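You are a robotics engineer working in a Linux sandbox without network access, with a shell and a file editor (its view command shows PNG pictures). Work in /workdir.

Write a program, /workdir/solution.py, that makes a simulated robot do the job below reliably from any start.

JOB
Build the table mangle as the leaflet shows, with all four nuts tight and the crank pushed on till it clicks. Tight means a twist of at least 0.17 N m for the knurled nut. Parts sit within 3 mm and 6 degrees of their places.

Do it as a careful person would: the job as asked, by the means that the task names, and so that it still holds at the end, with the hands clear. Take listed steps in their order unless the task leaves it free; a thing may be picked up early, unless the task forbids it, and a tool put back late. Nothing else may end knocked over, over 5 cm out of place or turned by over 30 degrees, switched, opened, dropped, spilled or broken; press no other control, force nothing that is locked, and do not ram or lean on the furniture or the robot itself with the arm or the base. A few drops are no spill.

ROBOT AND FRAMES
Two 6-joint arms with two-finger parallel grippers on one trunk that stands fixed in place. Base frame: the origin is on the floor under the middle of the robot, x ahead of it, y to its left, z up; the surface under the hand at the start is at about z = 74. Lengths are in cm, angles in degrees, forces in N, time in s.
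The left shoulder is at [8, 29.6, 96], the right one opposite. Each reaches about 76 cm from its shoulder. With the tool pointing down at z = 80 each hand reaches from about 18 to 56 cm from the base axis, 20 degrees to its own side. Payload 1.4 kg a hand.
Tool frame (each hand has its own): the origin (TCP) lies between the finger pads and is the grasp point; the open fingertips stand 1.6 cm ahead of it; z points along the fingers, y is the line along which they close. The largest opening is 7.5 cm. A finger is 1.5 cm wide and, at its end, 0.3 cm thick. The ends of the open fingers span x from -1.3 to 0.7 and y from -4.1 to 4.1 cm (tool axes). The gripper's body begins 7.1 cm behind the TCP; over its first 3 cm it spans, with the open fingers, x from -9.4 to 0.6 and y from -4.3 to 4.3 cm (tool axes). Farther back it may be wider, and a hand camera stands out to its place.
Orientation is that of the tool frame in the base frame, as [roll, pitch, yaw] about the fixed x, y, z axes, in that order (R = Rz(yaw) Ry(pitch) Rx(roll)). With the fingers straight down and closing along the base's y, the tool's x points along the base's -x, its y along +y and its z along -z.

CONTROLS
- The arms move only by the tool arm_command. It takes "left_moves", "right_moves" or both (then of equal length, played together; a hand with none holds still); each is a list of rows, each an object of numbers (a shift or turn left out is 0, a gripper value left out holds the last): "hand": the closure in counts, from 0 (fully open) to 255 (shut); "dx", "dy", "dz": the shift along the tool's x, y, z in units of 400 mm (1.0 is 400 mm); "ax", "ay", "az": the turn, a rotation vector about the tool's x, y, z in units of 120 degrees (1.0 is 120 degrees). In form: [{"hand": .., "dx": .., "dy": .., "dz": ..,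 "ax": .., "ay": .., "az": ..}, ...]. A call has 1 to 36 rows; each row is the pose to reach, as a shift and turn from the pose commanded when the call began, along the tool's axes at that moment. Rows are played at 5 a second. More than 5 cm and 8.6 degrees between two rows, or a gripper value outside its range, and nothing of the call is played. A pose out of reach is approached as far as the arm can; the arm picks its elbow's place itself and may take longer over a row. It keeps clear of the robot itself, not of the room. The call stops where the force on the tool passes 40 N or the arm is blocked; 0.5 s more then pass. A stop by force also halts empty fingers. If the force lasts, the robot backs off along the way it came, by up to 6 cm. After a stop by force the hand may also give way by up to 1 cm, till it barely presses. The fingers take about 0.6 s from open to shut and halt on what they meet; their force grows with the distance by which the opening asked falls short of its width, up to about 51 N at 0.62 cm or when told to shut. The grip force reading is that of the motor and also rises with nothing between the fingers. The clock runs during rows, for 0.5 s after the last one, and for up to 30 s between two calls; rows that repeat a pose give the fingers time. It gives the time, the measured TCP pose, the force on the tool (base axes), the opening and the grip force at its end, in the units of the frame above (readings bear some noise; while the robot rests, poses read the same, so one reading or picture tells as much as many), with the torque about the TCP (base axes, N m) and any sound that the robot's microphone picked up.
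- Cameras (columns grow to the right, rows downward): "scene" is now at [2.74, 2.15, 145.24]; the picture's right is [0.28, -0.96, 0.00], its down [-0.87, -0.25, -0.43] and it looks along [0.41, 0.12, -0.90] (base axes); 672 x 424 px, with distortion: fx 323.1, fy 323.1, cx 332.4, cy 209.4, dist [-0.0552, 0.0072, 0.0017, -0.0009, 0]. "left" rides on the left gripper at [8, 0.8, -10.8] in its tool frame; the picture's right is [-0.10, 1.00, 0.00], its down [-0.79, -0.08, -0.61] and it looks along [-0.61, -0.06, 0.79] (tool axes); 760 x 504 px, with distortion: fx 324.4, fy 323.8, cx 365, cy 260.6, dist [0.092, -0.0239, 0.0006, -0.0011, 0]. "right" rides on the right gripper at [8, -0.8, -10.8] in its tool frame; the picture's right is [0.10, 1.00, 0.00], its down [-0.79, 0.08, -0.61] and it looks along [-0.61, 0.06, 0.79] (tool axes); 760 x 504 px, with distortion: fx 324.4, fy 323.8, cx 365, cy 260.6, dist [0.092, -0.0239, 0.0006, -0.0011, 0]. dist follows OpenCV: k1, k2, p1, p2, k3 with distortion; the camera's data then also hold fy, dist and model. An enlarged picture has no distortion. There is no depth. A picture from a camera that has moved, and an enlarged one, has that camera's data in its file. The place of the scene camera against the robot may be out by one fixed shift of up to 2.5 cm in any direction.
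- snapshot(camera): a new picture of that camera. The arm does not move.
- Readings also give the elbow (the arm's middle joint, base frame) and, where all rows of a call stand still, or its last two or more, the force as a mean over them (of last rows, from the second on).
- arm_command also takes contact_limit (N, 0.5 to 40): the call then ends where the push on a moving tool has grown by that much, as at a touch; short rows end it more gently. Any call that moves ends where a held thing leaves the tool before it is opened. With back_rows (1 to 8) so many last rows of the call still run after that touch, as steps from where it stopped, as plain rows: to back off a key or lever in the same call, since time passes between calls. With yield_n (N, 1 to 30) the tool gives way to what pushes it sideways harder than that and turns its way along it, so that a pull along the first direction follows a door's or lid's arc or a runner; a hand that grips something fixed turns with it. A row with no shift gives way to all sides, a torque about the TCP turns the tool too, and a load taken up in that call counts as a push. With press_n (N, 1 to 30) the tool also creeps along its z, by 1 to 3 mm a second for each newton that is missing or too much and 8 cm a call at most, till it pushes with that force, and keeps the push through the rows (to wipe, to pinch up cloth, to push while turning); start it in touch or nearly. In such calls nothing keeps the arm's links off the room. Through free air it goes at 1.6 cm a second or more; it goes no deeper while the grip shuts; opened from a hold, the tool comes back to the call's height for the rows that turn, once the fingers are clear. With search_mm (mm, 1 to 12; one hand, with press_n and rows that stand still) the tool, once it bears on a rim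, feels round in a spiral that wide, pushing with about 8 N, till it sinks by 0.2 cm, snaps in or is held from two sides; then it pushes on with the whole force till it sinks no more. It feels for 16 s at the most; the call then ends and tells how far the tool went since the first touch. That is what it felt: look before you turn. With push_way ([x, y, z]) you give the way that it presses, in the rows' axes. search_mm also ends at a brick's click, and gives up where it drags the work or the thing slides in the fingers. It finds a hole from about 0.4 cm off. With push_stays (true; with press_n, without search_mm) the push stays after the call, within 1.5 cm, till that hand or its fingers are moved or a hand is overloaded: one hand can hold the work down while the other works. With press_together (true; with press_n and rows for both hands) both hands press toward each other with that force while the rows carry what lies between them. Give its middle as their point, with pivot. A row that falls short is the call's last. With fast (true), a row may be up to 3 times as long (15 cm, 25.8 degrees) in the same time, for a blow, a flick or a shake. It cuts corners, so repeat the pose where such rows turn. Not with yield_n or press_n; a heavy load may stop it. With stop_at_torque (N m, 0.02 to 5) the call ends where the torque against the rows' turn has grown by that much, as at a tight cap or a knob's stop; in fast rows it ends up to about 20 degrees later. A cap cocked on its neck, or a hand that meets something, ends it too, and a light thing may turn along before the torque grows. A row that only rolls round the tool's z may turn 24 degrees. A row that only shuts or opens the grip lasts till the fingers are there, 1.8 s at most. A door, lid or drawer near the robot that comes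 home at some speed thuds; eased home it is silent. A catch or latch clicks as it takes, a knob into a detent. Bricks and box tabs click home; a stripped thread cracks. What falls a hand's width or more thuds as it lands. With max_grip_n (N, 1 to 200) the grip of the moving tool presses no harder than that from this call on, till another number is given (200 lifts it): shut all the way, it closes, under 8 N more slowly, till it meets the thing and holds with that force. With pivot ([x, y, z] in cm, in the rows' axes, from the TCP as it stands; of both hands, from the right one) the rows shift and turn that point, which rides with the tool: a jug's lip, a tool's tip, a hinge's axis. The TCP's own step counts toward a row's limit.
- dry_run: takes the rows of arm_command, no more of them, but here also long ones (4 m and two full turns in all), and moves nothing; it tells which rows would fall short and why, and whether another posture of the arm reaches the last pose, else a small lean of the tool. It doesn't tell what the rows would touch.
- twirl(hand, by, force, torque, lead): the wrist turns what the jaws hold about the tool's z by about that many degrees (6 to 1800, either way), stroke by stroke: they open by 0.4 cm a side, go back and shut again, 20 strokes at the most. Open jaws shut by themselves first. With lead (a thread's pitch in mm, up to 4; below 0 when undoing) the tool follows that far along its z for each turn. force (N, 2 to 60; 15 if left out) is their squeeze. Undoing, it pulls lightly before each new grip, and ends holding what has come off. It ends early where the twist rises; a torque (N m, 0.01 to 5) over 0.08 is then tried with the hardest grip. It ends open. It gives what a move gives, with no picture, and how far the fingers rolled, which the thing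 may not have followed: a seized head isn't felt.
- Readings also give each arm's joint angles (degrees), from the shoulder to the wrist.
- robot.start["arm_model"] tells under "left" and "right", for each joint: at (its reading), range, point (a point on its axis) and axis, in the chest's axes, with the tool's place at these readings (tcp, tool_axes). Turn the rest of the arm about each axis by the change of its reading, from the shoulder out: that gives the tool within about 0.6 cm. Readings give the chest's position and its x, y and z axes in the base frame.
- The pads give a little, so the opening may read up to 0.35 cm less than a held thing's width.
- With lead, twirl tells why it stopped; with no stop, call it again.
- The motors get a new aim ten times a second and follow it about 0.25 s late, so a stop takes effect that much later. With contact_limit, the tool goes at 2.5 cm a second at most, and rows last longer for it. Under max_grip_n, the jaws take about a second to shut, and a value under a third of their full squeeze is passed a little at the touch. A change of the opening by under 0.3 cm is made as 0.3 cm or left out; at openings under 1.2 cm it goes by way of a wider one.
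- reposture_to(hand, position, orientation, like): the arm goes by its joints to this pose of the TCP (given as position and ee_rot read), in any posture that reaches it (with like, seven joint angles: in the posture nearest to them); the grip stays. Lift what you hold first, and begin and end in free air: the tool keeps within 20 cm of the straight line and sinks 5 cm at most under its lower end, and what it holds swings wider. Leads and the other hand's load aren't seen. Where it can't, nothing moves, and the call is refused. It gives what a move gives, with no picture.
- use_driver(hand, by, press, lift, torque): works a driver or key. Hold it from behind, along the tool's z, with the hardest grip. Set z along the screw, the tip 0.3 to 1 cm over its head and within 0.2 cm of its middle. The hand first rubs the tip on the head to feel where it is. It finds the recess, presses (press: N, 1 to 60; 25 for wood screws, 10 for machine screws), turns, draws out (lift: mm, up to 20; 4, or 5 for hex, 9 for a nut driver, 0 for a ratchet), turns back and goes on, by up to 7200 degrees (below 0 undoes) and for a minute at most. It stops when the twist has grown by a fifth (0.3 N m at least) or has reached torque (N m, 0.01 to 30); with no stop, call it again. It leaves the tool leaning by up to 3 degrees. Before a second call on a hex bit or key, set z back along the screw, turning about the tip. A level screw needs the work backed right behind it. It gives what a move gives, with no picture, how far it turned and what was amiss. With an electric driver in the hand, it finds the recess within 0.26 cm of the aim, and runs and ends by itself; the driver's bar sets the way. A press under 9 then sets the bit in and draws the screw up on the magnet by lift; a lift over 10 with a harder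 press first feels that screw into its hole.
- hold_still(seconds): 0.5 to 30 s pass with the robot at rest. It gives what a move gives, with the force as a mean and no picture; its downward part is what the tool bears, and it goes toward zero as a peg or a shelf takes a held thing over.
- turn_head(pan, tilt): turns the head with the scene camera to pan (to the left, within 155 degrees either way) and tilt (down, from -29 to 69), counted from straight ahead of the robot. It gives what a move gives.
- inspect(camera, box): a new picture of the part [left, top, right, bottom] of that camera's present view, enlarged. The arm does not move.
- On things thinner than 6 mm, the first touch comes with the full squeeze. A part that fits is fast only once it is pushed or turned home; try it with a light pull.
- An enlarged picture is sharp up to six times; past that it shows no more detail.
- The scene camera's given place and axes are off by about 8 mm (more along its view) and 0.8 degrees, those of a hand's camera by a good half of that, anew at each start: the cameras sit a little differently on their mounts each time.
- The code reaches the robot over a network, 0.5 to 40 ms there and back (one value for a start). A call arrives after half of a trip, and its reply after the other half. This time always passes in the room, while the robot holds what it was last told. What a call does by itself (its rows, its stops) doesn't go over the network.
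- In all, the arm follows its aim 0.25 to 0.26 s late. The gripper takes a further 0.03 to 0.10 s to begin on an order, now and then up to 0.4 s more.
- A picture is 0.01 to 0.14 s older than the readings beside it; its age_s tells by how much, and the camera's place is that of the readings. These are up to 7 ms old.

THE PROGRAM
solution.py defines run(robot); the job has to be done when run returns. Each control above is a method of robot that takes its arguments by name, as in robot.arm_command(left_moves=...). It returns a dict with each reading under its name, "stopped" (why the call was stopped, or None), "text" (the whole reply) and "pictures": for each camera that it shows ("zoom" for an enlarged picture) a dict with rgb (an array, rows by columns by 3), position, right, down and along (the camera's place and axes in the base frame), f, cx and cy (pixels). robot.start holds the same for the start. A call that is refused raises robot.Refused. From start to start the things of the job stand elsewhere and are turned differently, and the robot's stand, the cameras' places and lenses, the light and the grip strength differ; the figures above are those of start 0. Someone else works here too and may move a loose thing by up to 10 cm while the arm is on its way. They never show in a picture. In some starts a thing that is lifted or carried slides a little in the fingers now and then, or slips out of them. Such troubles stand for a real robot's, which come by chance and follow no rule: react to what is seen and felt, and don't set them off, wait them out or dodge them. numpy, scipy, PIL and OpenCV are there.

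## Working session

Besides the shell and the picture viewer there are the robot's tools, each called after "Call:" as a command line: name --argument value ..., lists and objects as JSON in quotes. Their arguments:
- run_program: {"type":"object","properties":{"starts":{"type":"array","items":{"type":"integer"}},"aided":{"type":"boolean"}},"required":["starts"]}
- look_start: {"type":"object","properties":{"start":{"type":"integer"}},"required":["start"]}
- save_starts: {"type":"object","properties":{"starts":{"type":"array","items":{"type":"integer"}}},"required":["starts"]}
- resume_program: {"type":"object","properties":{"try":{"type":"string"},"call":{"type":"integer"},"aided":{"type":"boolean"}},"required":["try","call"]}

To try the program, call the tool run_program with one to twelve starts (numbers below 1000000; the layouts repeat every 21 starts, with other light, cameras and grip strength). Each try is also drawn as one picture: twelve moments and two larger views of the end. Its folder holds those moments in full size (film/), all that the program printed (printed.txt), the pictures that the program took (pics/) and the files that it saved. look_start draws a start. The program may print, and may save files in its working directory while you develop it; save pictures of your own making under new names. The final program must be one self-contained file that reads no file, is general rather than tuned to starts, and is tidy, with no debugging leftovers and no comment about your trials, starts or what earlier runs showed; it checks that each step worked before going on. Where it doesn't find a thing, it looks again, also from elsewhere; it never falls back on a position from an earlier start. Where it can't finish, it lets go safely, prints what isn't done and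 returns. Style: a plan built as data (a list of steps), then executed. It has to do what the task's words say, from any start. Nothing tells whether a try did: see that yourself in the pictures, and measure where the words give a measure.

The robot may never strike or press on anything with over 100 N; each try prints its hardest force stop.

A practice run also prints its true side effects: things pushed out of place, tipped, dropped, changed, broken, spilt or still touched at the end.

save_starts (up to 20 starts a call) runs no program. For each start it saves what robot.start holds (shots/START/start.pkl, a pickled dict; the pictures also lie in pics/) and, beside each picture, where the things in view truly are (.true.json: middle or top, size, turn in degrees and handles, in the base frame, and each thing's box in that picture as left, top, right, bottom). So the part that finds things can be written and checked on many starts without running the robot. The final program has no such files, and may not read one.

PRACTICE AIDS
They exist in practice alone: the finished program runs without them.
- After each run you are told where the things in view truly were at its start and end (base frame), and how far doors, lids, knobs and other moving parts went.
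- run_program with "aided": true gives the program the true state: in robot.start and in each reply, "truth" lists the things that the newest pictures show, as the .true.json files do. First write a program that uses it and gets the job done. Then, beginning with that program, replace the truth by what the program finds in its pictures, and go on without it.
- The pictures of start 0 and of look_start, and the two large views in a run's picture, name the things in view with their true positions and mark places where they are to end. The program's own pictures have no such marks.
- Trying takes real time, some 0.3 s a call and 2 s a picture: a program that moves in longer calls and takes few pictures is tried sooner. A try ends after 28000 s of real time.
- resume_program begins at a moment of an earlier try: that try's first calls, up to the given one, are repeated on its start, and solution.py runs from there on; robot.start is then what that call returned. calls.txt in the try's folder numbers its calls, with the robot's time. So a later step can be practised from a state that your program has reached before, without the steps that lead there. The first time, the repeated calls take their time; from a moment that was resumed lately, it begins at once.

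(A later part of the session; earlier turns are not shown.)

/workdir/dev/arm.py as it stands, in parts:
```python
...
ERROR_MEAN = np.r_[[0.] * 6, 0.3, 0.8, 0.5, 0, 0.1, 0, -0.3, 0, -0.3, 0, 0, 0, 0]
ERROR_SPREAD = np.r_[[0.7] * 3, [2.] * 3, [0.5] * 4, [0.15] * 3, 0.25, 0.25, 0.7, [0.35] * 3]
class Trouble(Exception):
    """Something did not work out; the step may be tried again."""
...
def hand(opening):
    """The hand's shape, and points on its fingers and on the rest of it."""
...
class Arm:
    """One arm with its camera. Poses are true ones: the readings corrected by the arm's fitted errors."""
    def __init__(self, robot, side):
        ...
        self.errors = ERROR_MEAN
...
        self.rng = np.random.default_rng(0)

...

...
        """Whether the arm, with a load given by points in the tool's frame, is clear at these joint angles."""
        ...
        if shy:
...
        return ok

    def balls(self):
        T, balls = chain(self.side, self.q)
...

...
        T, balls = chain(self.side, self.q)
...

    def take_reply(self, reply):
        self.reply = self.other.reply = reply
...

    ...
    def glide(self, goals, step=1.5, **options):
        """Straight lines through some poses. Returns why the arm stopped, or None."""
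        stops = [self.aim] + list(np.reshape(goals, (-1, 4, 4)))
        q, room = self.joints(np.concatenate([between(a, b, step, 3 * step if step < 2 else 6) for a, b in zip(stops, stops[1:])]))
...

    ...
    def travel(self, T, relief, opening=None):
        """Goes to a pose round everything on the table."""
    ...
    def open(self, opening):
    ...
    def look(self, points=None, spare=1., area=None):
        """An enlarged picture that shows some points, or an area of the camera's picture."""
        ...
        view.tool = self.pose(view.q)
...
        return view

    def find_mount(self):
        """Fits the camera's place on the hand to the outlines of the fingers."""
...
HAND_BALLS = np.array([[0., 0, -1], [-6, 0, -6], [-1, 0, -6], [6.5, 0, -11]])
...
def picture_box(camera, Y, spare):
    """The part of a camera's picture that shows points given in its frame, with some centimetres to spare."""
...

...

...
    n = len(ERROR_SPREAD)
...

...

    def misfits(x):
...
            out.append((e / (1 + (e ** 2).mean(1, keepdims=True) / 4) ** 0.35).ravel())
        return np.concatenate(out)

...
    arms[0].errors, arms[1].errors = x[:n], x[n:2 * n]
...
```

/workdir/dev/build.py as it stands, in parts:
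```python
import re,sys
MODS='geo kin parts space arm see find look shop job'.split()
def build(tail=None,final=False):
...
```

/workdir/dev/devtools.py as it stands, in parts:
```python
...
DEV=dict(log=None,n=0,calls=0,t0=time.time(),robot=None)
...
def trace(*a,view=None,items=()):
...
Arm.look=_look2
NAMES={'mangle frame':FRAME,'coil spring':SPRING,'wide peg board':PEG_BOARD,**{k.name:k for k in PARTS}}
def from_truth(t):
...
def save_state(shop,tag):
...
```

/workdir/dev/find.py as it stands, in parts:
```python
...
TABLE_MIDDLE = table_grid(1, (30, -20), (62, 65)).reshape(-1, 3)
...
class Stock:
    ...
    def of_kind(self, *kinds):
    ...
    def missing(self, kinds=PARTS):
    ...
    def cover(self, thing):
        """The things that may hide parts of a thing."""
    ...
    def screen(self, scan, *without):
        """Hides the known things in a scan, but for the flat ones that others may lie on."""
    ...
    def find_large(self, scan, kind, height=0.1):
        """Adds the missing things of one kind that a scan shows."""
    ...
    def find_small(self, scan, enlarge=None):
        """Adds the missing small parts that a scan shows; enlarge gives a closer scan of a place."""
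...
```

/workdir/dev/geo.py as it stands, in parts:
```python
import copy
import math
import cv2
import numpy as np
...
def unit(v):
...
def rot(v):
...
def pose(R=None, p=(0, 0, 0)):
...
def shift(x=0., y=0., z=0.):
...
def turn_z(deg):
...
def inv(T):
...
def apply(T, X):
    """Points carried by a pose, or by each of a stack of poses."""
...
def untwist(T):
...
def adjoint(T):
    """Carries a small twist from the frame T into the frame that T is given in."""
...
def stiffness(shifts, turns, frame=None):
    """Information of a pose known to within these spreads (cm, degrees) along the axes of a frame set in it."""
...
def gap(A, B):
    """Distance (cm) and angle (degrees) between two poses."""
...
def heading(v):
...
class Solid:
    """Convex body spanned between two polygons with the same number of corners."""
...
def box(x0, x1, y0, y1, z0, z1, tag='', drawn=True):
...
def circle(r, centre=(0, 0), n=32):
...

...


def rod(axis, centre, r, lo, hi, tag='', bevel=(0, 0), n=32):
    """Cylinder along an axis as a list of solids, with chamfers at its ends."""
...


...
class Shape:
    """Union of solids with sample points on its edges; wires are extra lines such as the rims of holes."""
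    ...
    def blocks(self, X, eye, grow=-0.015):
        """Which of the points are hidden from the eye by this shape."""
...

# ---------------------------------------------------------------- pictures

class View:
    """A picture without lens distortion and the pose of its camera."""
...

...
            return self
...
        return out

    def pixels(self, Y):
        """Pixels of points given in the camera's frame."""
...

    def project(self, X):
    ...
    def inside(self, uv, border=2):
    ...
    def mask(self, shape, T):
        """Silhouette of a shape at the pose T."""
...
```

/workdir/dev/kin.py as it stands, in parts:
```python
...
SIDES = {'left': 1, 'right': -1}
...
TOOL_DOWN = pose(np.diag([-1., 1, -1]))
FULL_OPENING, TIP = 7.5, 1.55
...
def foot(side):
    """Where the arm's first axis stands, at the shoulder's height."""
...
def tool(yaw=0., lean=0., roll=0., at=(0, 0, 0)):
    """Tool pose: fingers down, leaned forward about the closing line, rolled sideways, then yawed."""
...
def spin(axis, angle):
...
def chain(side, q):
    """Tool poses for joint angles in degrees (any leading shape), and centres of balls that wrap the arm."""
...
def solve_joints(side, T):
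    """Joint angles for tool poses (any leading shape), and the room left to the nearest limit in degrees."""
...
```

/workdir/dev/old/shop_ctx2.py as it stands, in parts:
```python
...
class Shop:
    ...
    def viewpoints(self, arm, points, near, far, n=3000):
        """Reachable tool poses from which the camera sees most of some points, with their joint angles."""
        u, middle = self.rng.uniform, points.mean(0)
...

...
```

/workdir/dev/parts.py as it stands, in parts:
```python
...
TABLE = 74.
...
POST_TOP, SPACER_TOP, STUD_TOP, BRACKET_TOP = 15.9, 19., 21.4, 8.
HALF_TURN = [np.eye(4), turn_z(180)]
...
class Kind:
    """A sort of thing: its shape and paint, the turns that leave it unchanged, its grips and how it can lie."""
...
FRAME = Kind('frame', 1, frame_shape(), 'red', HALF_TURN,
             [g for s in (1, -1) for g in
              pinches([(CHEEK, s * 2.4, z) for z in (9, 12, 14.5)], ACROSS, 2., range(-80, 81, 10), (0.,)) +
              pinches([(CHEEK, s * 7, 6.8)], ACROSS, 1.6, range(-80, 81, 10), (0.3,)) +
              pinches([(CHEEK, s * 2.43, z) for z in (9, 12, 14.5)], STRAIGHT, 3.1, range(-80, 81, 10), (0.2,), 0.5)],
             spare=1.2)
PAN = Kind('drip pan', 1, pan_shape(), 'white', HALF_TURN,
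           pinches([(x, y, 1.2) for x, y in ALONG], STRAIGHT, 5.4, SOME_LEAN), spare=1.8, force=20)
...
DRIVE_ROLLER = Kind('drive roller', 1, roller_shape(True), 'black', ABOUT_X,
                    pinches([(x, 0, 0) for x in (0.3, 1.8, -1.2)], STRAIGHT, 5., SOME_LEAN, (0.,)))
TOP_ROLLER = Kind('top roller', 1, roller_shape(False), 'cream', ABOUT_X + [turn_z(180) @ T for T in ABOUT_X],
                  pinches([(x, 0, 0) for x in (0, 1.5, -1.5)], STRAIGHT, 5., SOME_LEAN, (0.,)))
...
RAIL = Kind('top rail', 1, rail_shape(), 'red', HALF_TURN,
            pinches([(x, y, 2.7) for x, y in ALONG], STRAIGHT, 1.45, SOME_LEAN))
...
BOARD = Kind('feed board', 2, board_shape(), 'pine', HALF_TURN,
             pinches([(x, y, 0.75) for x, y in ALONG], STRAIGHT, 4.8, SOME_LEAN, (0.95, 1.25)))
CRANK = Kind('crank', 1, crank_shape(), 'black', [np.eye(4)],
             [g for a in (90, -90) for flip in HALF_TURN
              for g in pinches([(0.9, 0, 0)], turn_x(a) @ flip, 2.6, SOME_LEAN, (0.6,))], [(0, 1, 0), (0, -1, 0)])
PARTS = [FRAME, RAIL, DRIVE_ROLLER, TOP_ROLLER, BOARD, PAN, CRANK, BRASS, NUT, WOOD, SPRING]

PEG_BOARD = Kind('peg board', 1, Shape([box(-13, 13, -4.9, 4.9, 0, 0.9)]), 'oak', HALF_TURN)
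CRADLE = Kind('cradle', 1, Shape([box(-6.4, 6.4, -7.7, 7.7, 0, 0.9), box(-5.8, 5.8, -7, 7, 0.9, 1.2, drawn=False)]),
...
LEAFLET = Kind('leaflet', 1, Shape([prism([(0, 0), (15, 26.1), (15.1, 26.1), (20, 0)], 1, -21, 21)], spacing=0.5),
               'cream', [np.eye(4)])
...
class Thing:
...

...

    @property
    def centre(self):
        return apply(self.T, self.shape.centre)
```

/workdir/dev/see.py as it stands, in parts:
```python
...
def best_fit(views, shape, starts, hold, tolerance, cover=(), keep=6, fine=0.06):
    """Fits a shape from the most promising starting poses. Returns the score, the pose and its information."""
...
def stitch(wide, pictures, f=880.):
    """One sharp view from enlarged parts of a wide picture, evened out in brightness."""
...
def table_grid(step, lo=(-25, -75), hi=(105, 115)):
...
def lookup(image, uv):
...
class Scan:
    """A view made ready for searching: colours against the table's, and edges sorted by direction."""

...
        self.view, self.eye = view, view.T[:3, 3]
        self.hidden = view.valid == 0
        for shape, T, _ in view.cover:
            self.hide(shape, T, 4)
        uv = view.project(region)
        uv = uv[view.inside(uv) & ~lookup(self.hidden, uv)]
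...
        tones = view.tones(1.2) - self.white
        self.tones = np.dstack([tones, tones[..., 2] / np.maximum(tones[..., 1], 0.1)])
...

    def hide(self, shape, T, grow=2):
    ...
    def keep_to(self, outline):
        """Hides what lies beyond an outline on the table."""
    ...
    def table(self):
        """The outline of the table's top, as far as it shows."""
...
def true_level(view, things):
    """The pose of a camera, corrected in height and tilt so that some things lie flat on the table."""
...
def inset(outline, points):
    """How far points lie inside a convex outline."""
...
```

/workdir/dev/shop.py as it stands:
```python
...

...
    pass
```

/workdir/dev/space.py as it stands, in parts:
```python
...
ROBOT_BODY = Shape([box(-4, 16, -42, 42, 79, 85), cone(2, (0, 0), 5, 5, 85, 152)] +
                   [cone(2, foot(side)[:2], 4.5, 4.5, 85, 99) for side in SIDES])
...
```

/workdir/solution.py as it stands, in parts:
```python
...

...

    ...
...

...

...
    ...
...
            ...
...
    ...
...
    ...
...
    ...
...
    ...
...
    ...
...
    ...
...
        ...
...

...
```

```bash
cd /workdir/dev
python3 - <<'EOF'
s=open('geo.py').read()
s=s.replace('''    def pixels(self, Y):''','''    def shrunk(self, factor):
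        """The same view with fewer pixels."""
        if factor > 0.9:
            return self
        size = tuple(int(n) for n in self.size * factor)
        ratio, out = np.array(size) / self.size, copy.copy(self)
        out.rgb, out.valid, glare = (cv2.resize(a, size, interpolation=cv2.INTER_AREA)
                                     for a in (self.rgb, self.valid, self.glare.astype(np.uint8)))
        out.f, out.c, out.size = self.f * ratio.mean(), (self.c + 0.5) * ratio - 0.5, np.array(size)
        out.glare, out._smoothed = glare > 0, {}
        return out

    def pixels(self, Y):''').replace('import math\n','import copy\nimport math\n',1)
s=s.replace('''def rod(axis''','''def tube(a, b, r):
    across = np.linalg.svd([b - a])[2][1:]
    return Solid(a + circle(r, n=8) @ across, b + circle(r, n=8) @ across, drawn=False)


def rod(axis''')
open('geo.py','w').write(s)

s=open('see.py').read()
a=s.index('    def __init__(self, view, region)');b=s.index('        tones = view.tones(1.2) - self.white')
s=s[:a]+'''    def __init__(self, view, region, tint=None):
        """region holds points that lie mostly on the table; tint is the table's colour in this camera, if known."""
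        self.view, self.eye = view, view.T[:3, 3]
        self.hidden = view.valid == 0
        for shape, T, _ in view.cover:
            self.hide(shape, T, 4)
        uv = view.project(region)
        uv = uv[view.inside(uv) & ~lookup(self.hidden, uv)]
        tones = lookup(view.tones(1.2).transpose(2, 0, 1), uv).T if len(uv) > 30 else view.tones(1.2)[::4, ::4].reshape(-1, 3)
        bright = np.percentile(tones[:, 0], 80)
        tones = tones[tones[:, 0] >= bright - 0.7]
        bare = tones[tones[:, 2] <= (np.percentile(tones[:, 2], 10) if tint is None else tint[1]) + 0.05]
        self.white = np.median(bare, 0) if len(bare) > 0.04 * len(tones) else np.r_[bright + 0.15, tint]
        if tint is not None:
            self.white[1:] = (self.white[1:] + tint) / 2
'''+s[b:]
open('see.py','w').write(s)

s=open('parts.py').read()
s=s.replace("PEG_BOARD = Kind('peg board', 1, Shape([box(-13, 13, -4.9, 4.9, 0, 0.9)]), 'oak', HALF_TURN)",
"""PEG_BOARD = Kind('peg board', 1, Shape([box(-13, 13, -4.9, 4.9, 0, 0.9)]), 'oak', HALF_TURN)""")
open('parts.py','w').write(s)

s=open('arm.py').read()
s=s.replace('''    @property
    def opening(self):''','''    @property
    def aim(self):
        """Where the tool has been told to be."""
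        return self.pose(solve_joints(self.side, self.commanded)[0])

    @property
    def opening(self):''')
s=s.replace("stops = [self.pose(solve_joints(self.side, self.commanded)[0])] +","stops = [self.aim] +")
s=s.replace("self.held = self.in_hand = self.other = None","self.held = self.in_hand = self.other = self.tint = None")
s=s.replace('''    def take_reply''','''    def bulk(self):
        """The arm and its hand as things that may be in a camera's way."""
        T, balls = chain(self.side, self.q)
        joints = [foot(self.side), balls[0], balls[1], balls[2], apply(T, (-4.4, 0, -7))]
        links = [tube(a - 4 * unit(b - a), b + 4 * unit(b - a) * (r > 4.5), r)
                 for a, b, r in zip(joints, joints[1:], (5.5, 7, 4.5, 4.5))]
        return [(Shape(links), np.eye(4), 0.), (hand(self.opening)[0], self.T, 0.3)]

    def take_reply''')
s=s.replace("view.T, view.cover = view.tool @ self.mount, [(hand(self.opening)[0], view.tool, 0.12)]",
"view.T, view.cover = view.tool @ self.mount, [(hand(self.opening)[0], view.tool, 0.12), (ROBOT_BODY, np.eye(4), 0.2)]")
a=s.index('def fit_errors')
s=s[:a]+'''def fit_errors(arms, sightings):
    """Fits the arms' errors to sightings, and returns the shift and turn of the map that goes with them.

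    A sighting is (arm, joint angles, pose of the tool on the map, root of its information)."""
    n = len(ERROR_SPREAD)
    groups = [(k, arm, *map(np.array, list(zip(*own))[1:]))
              for k, arm in enumerate(arms) for own in [[s for s in sightings if s[0] is arm]] if own]

    def correction(x):
        return shift(40 + x[-3], x[-2]) @ turn_z(x[-1]) @ shift(-40)

    def misfits(x):
        out = [(x[:2 * n] - np.tile(ERROR_MEAN, 2)) / np.tile(ERROR_SPREAD, 2), x[2 * n:] / (3, 3, 1)]
        for k, arm, q, seen, roots in groups:
            e = (roots @ untwist(inv(correction(x) @ seen) @ arm.pose(q, x[k * n:k * n + n]))[..., None])[..., 0]
            out.append((e / (1 + (e ** 2).mean(1, keepdims=True) / 4) ** 0.35).ravel())
        return np.concatenate(out)

    x = least_squares(misfits, np.r_[arms[0].errors, arms[1].errors, 0, 0, 0], x_scale='jac', max_nfev=40).x
    arms[0].errors, arms[1].errors = x[:n], x[n:2 * n]
    return correction(x)
'''
open('arm.py','w').write(s)
EOF
cat > look.py <<'EOF'
from find import *

# ---------------------------------------------------------------- looking round

SCENE_TILES = [[x, y, x + 240, y + 151] for y in (0, 136, 273) for x in (0, 216, 432)]
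LANDMARKS = (FRAME, BOARD, RAIL, PEG_BOARD, TOP_ROLLER, DRIVE_ROLLER)
LARGE = (RAIL, DRIVE_ROLLER, TOP_ROLLER, BOARD, PEG_BOARD, PAN, CRANK)
UNKNOWN_TABLE = Shape([box(16, 100, -70, 110, TABLE, TABLE + STUD_TOP + 1)])


class Lookout(Stock):
    """The robot's cameras and the arms that carry them."""

    def __init__(self, robot):
        super().__init__()
        self.robot, self.rng = robot, np.random.default_rng(1)
        self.left, self.right = self.arms = Arm(robot, 'left'), Arm(robot, 'right')
        self.left.other, self.right.other = self.right, self.left
        self.scene, self.scene_fix, self.scene_tint, self.sightings = None, np.eye(4), None, []

    def relief(self, *without):
        if not self.things:
            return Relief([(ROBOT_BODY, np.eye(4)), (UNKNOWN_TABLE, np.eye(4))])
        out = list(without) + [arm.held for arm in self.arms]
        return Relief([(ROBOT_BODY, np.eye(4))] + [(t.shape, t.T) for t in self.things if t not in out])

    def carry(self, T):
        super().carry(T)
        self.scene_fix = T @ self.scene_fix
        self.sightings = [(arm, q, T @ seen, root) for arm, q, seen, root in self.sightings]

    def park(self, arm, swing=115):
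        swing *= SIDES[arm.side]
        T = tool(swing, 8, 0, foot(arm.side) + apply(turn_z(swing), (21, 0, 5)))
        if gap(arm.T, T)[0] > 3:
            arm.travel(T, self.relief())

    def go(self, arm, T, opening=None, relief=None):
        """Takes an arm to a pose, with the other one out of its way."""
        other = arm.other
        if np.linalg.norm(other.balls()[:, None] - np.linspace(foot(arm.side), T[:3, 3], 6), axis=2).min() < 28:
            self.park(other, 45)
        arm.travel(T, relief or self.relief(), opening)

    def scene_view(self, points=None, spare=2.):
        """The whole scene in a sharp picture, or the part of it that shows some points."""
        if points is None:
            self.scene = self.robot.snapshot(camera='scene')['pictures']['scene']
            view = stitch(self.scene, [self.robot.inspect(camera='scene', box=b)['pictures']['zoom'] for b in SCENE_TILES])
        else:
            area = picture_box(self.scene, apply(inv(self.scene_fix @ View(self.scene).T), points), spare)
            view = View(self.robot.inspect(camera='scene', box=area)['pictures']['zoom'])
        view.T, view.cover = self.scene_fix @ view.T, [(ROBOT_BODY, np.eye(4), 0.5)] + self.left.bulk() + self.right.bulk()
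        return view

    def scan(self, view, point, tint, *without, detail=22.):
        """Makes a view of the table near a point ready for a search for unknown things."""
        steps = np.arange(-1, 1, 0.02) * 0.6 * view.size[0] / view.f * np.linalg.norm(view.T[:3, 3] - point)
        region = np.array([(point[0] + a, point[1] + b, TABLE) for a in steps for b in steps])
        scan = Scan(view.shrunk(detail * np.linalg.norm(view.T[:3, 3] - point) / view.f), region, tint)
        self.screen(scan, *without)
        return scan

    def map_table(self):
        """Finds the table and the large things on it with the scene camera."""
        for arm in self.arms:
            self.park(arm)
        ahead = heading(self.robot.start['pictures']['scene']['along'])
        for pan in (ahead, 20., 45., -5.):
            self.robot.turn_head(pan=float(pan), tilt=58.)
            view = self.scene_view()
            view.cover, self.things = [], []
            scan = Scan(view, TABLE_MIDDLE)
            self.outline, self.scene_tint = scan.table(), scan.white[1:]
            for kind in (FRAME, LEAFLET, BOARD, PEG_BOARD, RAIL):
                self.find_large(scan, kind, 1.5)
            if self.of_kind(FRAME):
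                break
        else:
            self.things = []
            raise Trouble('the frame is not to be seen')
        for _ in range(2):
            T = true_level(view, self.things) @ inv(view.T)
            self.carry(T)
            view.T = T @ view.T
        self.things, scan = [], Scan(view, TABLE_MIDDLE)
        for kind in (FRAME, LEAFLET):
            self.find_large(scan, kind)
        shown = scan.table()
        scan.keep_to(shown)
        self.outline = cv2.boxPoints(cv2.minAreaRect(shown)).astype(float)
        for kind in LARGE:
            self.find_large(scan, kind)
        trace('map', *[t.kind.name for t in self.things], view=view, items=[(t.shape, t.T) for t in self.things])  #DEV
        if not self.of_kind(FRAME):
            self.things = []
            raise Trouble('the frame is not to be seen')

    def take_in(self, scan, enlarge, farthest):
        """Adds the missing things that a scan shows, and notes the bare table in it."""
        for kind in self.missing(LARGE):
            self.find_large(scan, kind, 0.3)
        self.find_small(scan, enlarge)
        low, high = scan.view.project(self.grid), scan.view.project(self.grid + (0, 0, 2))
        self.seen |= (scan.view.inside(low, 8) & scan.view.inside(high, 8) & ~lookup(scan.hidden, low) &
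                      (np.linalg.norm(self.grid - scan.eye, axis=-1) < farthest))
        trace('missing', *[k.name for k in self.missing()], view=scan.view, items=[(t.shape, t.T) for t in self.things])  #DEV

    def survey(self):
        """Checks the map against the scene camera and looks for what is missing."""
        for arm in self.arms:
            self.park(arm)
        view = self.scene_view()
        scan = Scan(view, TABLE_MIDDLE, self.scene_tint)
        self.screen(scan)
        scan.keep_to(self.outline)
        self.take_in(scan, lambda point: self.scan(self.scene_view(point[None]), point, self.scene_tint), 150)

    def viewpoints(self, arm, points, near, far, margin=3., n=4000):
        """Reachable tool poses from which the camera sees most of some points, with their joint angles."""
        u, middle = self.rng.uniform, points.mean(0)
        outward = heading(middle - foot(arm.side))
        R = (spin(2, np.radians(outward + u(-115, 115, n))) @ spin(1, np.radians(u(-42, 25, n))) @
             spin(0, np.radians(u(-25, 25, n))) @ TOOL_DOWN[:3, :3])
        aim = apply(arm.mount, unit(np.c_[u(-0.3, 0.3, n), u(-0.3, 0.5, n), np.ones(n)]) * u(near, far, (n, 1)))
        T = np.tile(np.eye(4), (n, 1, 1))
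        T[:, :3, :3], T[:, :3, 3] = R, middle - (R @ aim[..., None])[..., 0]
        q, room = arm.joints(T)
        T, q = T[room > 5], q[room > 5]
        ok = arm.free(q, self.relief(), FULL_OPENING, margin, shy=False)
        T, q = T[ok][:300], q[ok][:300]
        camera = View(arm.camera, arm.mount)
        uv = camera.pixels(apply(inv(T @ arm.mount), points))
        seen = camera.inside(uv, 15) & (lookup(camera.mask(hand(FULL_OPENING)[0], np.eye(4)), uv) == 0)
        eyes = np.repeat((T @ arm.mount)[:, :3, 3], len(points), 0)
        for shape, U in [(ROBOT_BODY, np.eye(4))] + [(t.shape, t.T) for t in self.things if not t.kind.small]:
            if shape.distance(apply(inv(U), points)).mean() > 0.3:
                X = apply(inv(U), np.tile(points, (len(T), 1)))
                seen &= ~shape.blocks(X, apply(inv(U), eyes), 0.2).reshape(seen.shape)
        share = seen.mean(1)
        ok = (share > 0.85 * share.max(initial=0)) & (share > 0.2)
        return T[ok], q[ok]

    def visit(self, points, near, far, arms=None):
        """Brings a hand's camera to where it looks down on some points. Returns the arm, or None."""
        middle = points.mean(0)
        for arm in arms or sorted(self.arms, key=lambda a: np.linalg.norm(middle - foot(a.side)) - 8 * (a is self.left)):
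            for stretch in (1, 1.6):
                T, q = self.viewpoints(arm, points, near, far * stretch) if arm.held is None else ([], [])
                if len(T):
                    rays = (T @ arm.mount)[:, :3, 3] - middle
                    cost = (np.abs(unit(rays)[:, 2] - 0.82) * 200 + np.linalg.norm(rays, axis=1) * 2 +
                            np.abs(q - arm.q)[:, 3:].max(1) / 4)
                    self.go(arm, T[np.argmin(cost)], FULL_OPENING)
                    return arm
        return None

    def sweep(self, kinds, near=None, looks=10):
        """Looks with the hands' cameras at the unseen parts of the table till some kinds are all found."""
        reach = np.min([np.linalg.norm((self.grid - foot(side))[..., :2], axis=-1) for side in SIDES], 0)
        open_ = (inset(self.outline, self.grid) > -3) & (reach < 70) & (self.relief().under(self.grid, 0.6) < TABLE + 1.5)
        for _ in range(looks):
            wanted = self.missing(kinds)
            unseen = open_ & ~self.seen
            if not wanted or not unseen.any():
                break
            likely = [near] if near is not None else [t.centre for t in self.things if t.kind.small == wanted[0].small]
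            distance = np.linalg.norm(self.grid[:, :, None, :2] - np.array(likely + [foot('left')])[:, :2], axis=-1)
            weight = unseen * (0.02 + np.exp(-distance[..., :max(1, len(likely))].min(-1) / (8 if wanted[0].small else 25)))
            weight = cv2.GaussianBlur(weight, (0, 0), 3 if wanted[0].small else 6) * unseen
            middle = self.grid.reshape(-1, 3)[np.argmax(weight)]
            patch = unseen & (np.linalg.norm(self.grid - middle, axis=-1) < 10)
            points = self.grid[patch][::max(1, patch.sum() // 25)] + (0, 0, 1)
            open_ &= np.linalg.norm(self.grid - middle, axis=-1) > 5
            arm = self.visit(points, 22, 30)
            if arm:
                view = arm.look(points, 5 if wanted[0].small else 14)
                self.take_in(self.scan(view, middle, arm.tint, detail=13),
                             lambda point: self.scan(arm.look(point[None], 3.5), point, arm.tint), 50)

    def sight(self, arm, thing, spread):
        """Finds a landmark although the camera may point some degrees wrong, and learns the arm's errors from it."""
        view = arm.look(apply(thing.T, thing.shape.corners), 1 + spread / 2)
        eye = shift(*view.T[:3, 3])
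        grid = np.arange(-spread, spread + 0.1, 1.5)
        starts = [eye @ pose(rot(view.T[:3, :3] @ np.radians([a, b, 0]))) @ inv(eye) @ thing.T for a in grid for b in grid]
        score, T, information = best_fit([view], thing.shape, starts, stiffness(2, 3), 0.45, self.cover(thing))
        trace('sight', arm.side, thing.kind.name, score, gap(T, thing.T), view=view, items=[(thing.shape, T)])  #DEV
        if score < 0.42:
            return False
        A = adjoint(inv(view.tool) @ T)
        doubt = A @ (np.linalg.inv(information) + np.linalg.inv(stiffness(0.12, 0.25))) @ A.T
        root = np.linalg.cholesky(np.linalg.inv(doubt + np.linalg.inv(stiffness(0.08, 0.2)))).T
        self.sightings.append((arm, view.q, thing.T @ inv(T) @ view.tool, root))
        if arm.tint is None:
            arm.tint = Scan(view, table_grid(0.5).reshape(-1, 3)).white[1:]
        self.carry(fit_errors(self.arms, self.sightings))
        return True

    def calibrate(self, arm, count):
        """Looks at landmarks from poses spread over the arm's reach."""
        marks = [t for t in self.of_kind(*LANDMARKS) if np.linalg.norm((t.centre - foot(arm.side))[:2]) < 62 or t is self.frame]
        for _ in range(count + 4):
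            known = [s[1] for s in self.sightings if s[0] is arm]
            if len(known) >= count:
                break
            options = []
            for thing in [self.frame] if len(known) < 2 else self.rng.permutation(marks)[:3]:
                skin = apply(thing.T, thing.kind.skin[::len(thing.kind.skin) // 20])
                T, q = self.viewpoints(arm, skin, 20, 34 if known and thing is not self.frame else 55, 3. if known else 7.)
                apart = np.linalg.norm((q[:, None] - np.array(known + [arm.q])) * (2, 1, 1, 1, 1.5, 0.7), axis=2).min(1)
                options += [(a - np.abs(p - arm.q).max() / 5, U, thing) for a, U, p in zip(apart, T, q)]
            if options:
                _, T, thing = max(options, key=lambda o: o[0])
                self.go(arm, T, FULL_OPENING)
                self.sight(arm, thing, 3 if len(known) > 1 else 9)
        if sum(s[0] is arm for s in self.sightings) < count / 2:
            raise Trouble(f'the {arm.side} camera does not find the things that the scene camera shows')
EOF
python3 - <<'EOF'
s=open('arm.py').read()
s=s.replace("def free(self, q, relief, opening, margin=0., load=None):","def free(self, q, relief, opening, margin=0., load=None, shy=True):")
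s=s.replace('''        mine, others = np.concatenate([balls, apply(T, HAND_BALLS)], -2), self.other.balls()
        return ok & (np.linalg.norm(mine[..., None, :] - others, axis=-1).min((-1, -2)) > 11)
''','''        if shy:
            mine = np.concatenate([balls, apply(T, HAND_BALLS)], -2)
            ok &= np.linalg.norm(mine[..., None, :] - self.other.balls(), axis=-1).min((-1, -2)) > 11
        return ok
''')
open('arm.py','w').write(s)
s=open('build.py').read().replace("see find shop job","see find look shop job");open('build.py','w').write(s)
EOF
mv shop.py old/shop_ctx2.py; printf 'from look import *\n\nclass Shop(Lookout):\n    pass\n' > shop.py
cat > e4.py <<'EOF'
from devtools import *
def compare(shop,robot):
    E=[]
    for t in robot.start['truth']:
        c=shop.of_kind(NAMES[t['name']]);e=min([t['centre']-x.centre for x in c]+[np.ones(3)*9],key=np.linalg.norm);E.append(e)
    trace('map errors',*['%.1f'%np.linalg.norm(e) for e in E],np.median(E,0))
@guarded
def run(robot):
    shop=Shop(robot);L,R=shop.arms
    shop.map_table()
    for arm in shop.arms: arm.find_mount()
    shop.calibrate(L,9);shop.park(L);shop.calibrate(R,7);trace(L.errors);trace(R.errors)
    shop.survey();shop.sweep(PARTS);compare(shop,robot);save_state(shop,'map')
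EOF
sed -i "s/\*\*{k.name:k for k in PARTS}/**{k.name:k for k in PARTS}/" devtools.py; python3 build.py e4
```

```text
1754 lines
```

Call:
run_program --starts '[8]' --aided true

```text
start 8: the program ran to its end; ended at 222 s after 108 calls; force stops 0; side effects: none; picture: runs/015_start8/film.png
truly, at the start (base frame, cm): mangle frame middle [45.2, 33.2, 84.7], turned -92.0 degrees; drip pan middle [35.7, 79.3, 75.0], turned -73.0 degrees; drive roller middle [42.4, 53.1, 77.4], turned 90.0 degrees; top roller middle [41.0, 61.8, 77.4], turned -90.0 degrees; wooden bearing middle [63.8, 18.1, 75.1], turned -170.0 degrees; brass bearing middle [41.4, -24.0, 76.1], turned 152.0 degrees; coil spring middle [45.2, 5.8, 75.3], turned 93.0 degrees; feed board middle [40.3, -2.7, 74.6], turned -90.0 degrees; wooden bearing middle [27.1, -18.4, 75.1], turned -32.0 degrees; brass bearing middle [59.1, -0.9, 76.1], turned -85.0 degrees; coil spring middle [21.8, 28.4, 75.3], turned -90.0 degrees; feed board middle [50.8, -2.1, 74.6], turned -95.0 degrees; top rail middle [29.1, 29.9, 75.9], turned -87.0 degrees; knurled nut middle [55.0, -6.9, 74.8], turned 68.0 degrees; knurled nut middle [41.8, 14.7, 74.8], turned -166.0 degrees; knurled nut middle [22.5, 13.1, 74.8], turned 1.0 degrees
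truly, at the end (base frame, cm): mangle frame middle [45.2, 33.2, 84.7], turned -92.0 degrees; drip pan middle [35.7, 79.3, 75.0], turned -73.0 degrees; drive roller middle [42.4, 53.1, 77.4], turned 90.0 degrees; top roller middle [41.0, 61.8, 77.4], turned -90.0 degrees; wooden bearing middle [63.8, 18.1, 75.1], turned -170.0 degrees; brass bearing middle [41.4, -24.0, 76.1], turned 152.0 degrees; coil spring middle [45.2, 5.8, 75.3], turned 93.0 degrees; feed board middle [40.3, -2.7, 74.6], turned -90.0 degrees; wooden bearing middle [27.1, -18.4, 75.1], turned -32.0 degrees; brass bearing middle [59.1, -0.9, 76.1], turned -85.0 degrees; coil spring middle [21.8, 28.4, 75.3], turned -90.0 degrees; feed board middle [50.8, -2.1, 74.6], turned -95.0 degrees; top rail middle [29.1, 29.9, 75.9], turned -87.0 degrees; knurled nut middle [55.0, -6.9, 74.8], turned 68.0 degrees; knurled nut middle [41.8, 14.7, 74.8], turned -166.0 degrees; knurled nut middle [22.5, 13.1, 74.8], turned 1.0 degrees
```

```bash
cd /workdir; cut -c1-230 $(ls -d runs/* | tail -1)/log.txt | grep -v ' large '
```

```text
c14 map frame leaflet top rail drive roller top roller cradle feed board feed board peg board drip pan crank #1
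c25 sight left frame 0.63 (3.54 1.70) #2
c27 sight left frame 0.64 (1.43 2.29) #3
c29 sight left top roller 0.60 (0.16 2.47) #4
c32 sight left top rail 0.58 (0.07 1.45) #5
c34 sight left top roller 0.53 (0.27 3.29) #6
c37 sight left feed board 0.84 (0.26 0.86) #7
c39 sight left feed board 0.79 (0.42 1.38) #8
c42 sight left feed board 0.82 (0.42 1.69) #9
c44 sight left top roller 0.63 (0.30 1.87) #10
c49 sight right frame 0.53 (1.19 4.29) #11
c51 sight right frame 0.65 (0.69 0.48) #12
c53 sight right peg board 0.74 (0.69 1.43) #13
c56 sight right feed board 0.79 (0.28 1.66) #14
c58 sight right peg board 0.70 (0.21 2.17) #15
c61 sight right frame 0.51 (0.38 0.21) #16
c63 sight right feed board 0.81 (0.27 0.19) #17
c63 [0.02 0.14 -0.11 2.26 1.13 1.90 0.23 0.59 0.54 0.09 0.05 0.03 -0.26 -0.01 -0.11 -0.28 0.22 -0.13 -0.22]
c63 [0.92 0.01 -0.18 -0.69 1.52 -2.78 0.41 0.86 0.52 -0.26 0.17 0.04 -0.42 0.29 -0.33 -0.42 -0.22 0.13 -0.22]
c77 small
c77 missing brass bearing knurled nut wooden bearing spring #18
c83 small spr 0.47 spr 0.29 spr 0.22 spr 0.13 spr 0.11
c83 missing brass bearing knurled nut wooden bearing spring #19
c87 small knu 0.84 spr 0.16 spr 0.13 spr 0.11 spr 0.07
c87 missing brass bearing knurled nut wooden bearing spring #20
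c89 small woo 0.08 spr 0.00 spr 0.00
c89 missing brass bearing knurled nut wooden bearing spring #21
c94 small woo 0.56 spr 0.40 spr 0.40
c94 missing brass bearing knurled nut wooden bearing #22
c96 small woo 0.14
c96 missing brass bearing knurled nut wooden bearing #23
c103 small knu 0.69 bra 0.68 knu 0.59 bra 0.56 knu 0.50 bra 0.08
c103 missing wooden bearing #24
c108 small woo 0.61 woo 0.14 woo 0.12 woo 0.07 woo 0.01 woo 0.00
c108 missing #25
c108 map errors 0.8 2.2 1.2 1.3 0.8 0.9 0.6 0.8 0.6 1.0 1.2 0.8 1.1 1.0 1.0 0.9 [0.86 -0.15 0.03]
c108 STATE map t=218 real=272
c108 END real=272
```

```bash
cd /workdir; ls; wc -l dev/*.py dev/old/*.py; ls runs | tail -5
```

```text
dev
pics
runs
shots
solution.py
start0
    56 dev/a1.py
    21 dev/a2.py
    13 dev/a3.py
    25 dev/a4.py
   269 dev/arm.py
    19 dev/build.py
    33 dev/c1.py
    81 dev/dbg.py
    83 dev/devtools.py
    18 dev/e1.py
    18 dev/e2.py
    23 dev/e3.py
    13 dev/e4.py
   108 dev/find.py
    15 dev/g1.py
    56 dev/g2.py
   428 dev/geo.py
    20 dev/k0.py
    10 dev/k1.py
   106 dev/kin.py
    99 dev/lib0.py
   218 dev/look.py
    21 dev/m1.py
    13 dev/m2.py
    10 dev/mont.py
    46 dev/p1.py
   162 dev/parts.py
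     3 dev/parts0.py
    20 dev/s1.py
     9 dev/s2.py
    22 dev/s3.py
    17 dev/s4.py
    24 dev/s5.py
    10 dev/s6.py
   250 dev/see.py
     4 dev/shop.py
   109 dev/space.py
    15 dev/t1.py
     6 dev/t2.py
    21 dev/t3.py
   383 dev/old/geo.py
    72 dev/old/kin.py
   144 dev/old/shop_ctx2.py
  3093 total
013_start28
013_start29
013_start30
014_start28
015_start8
```

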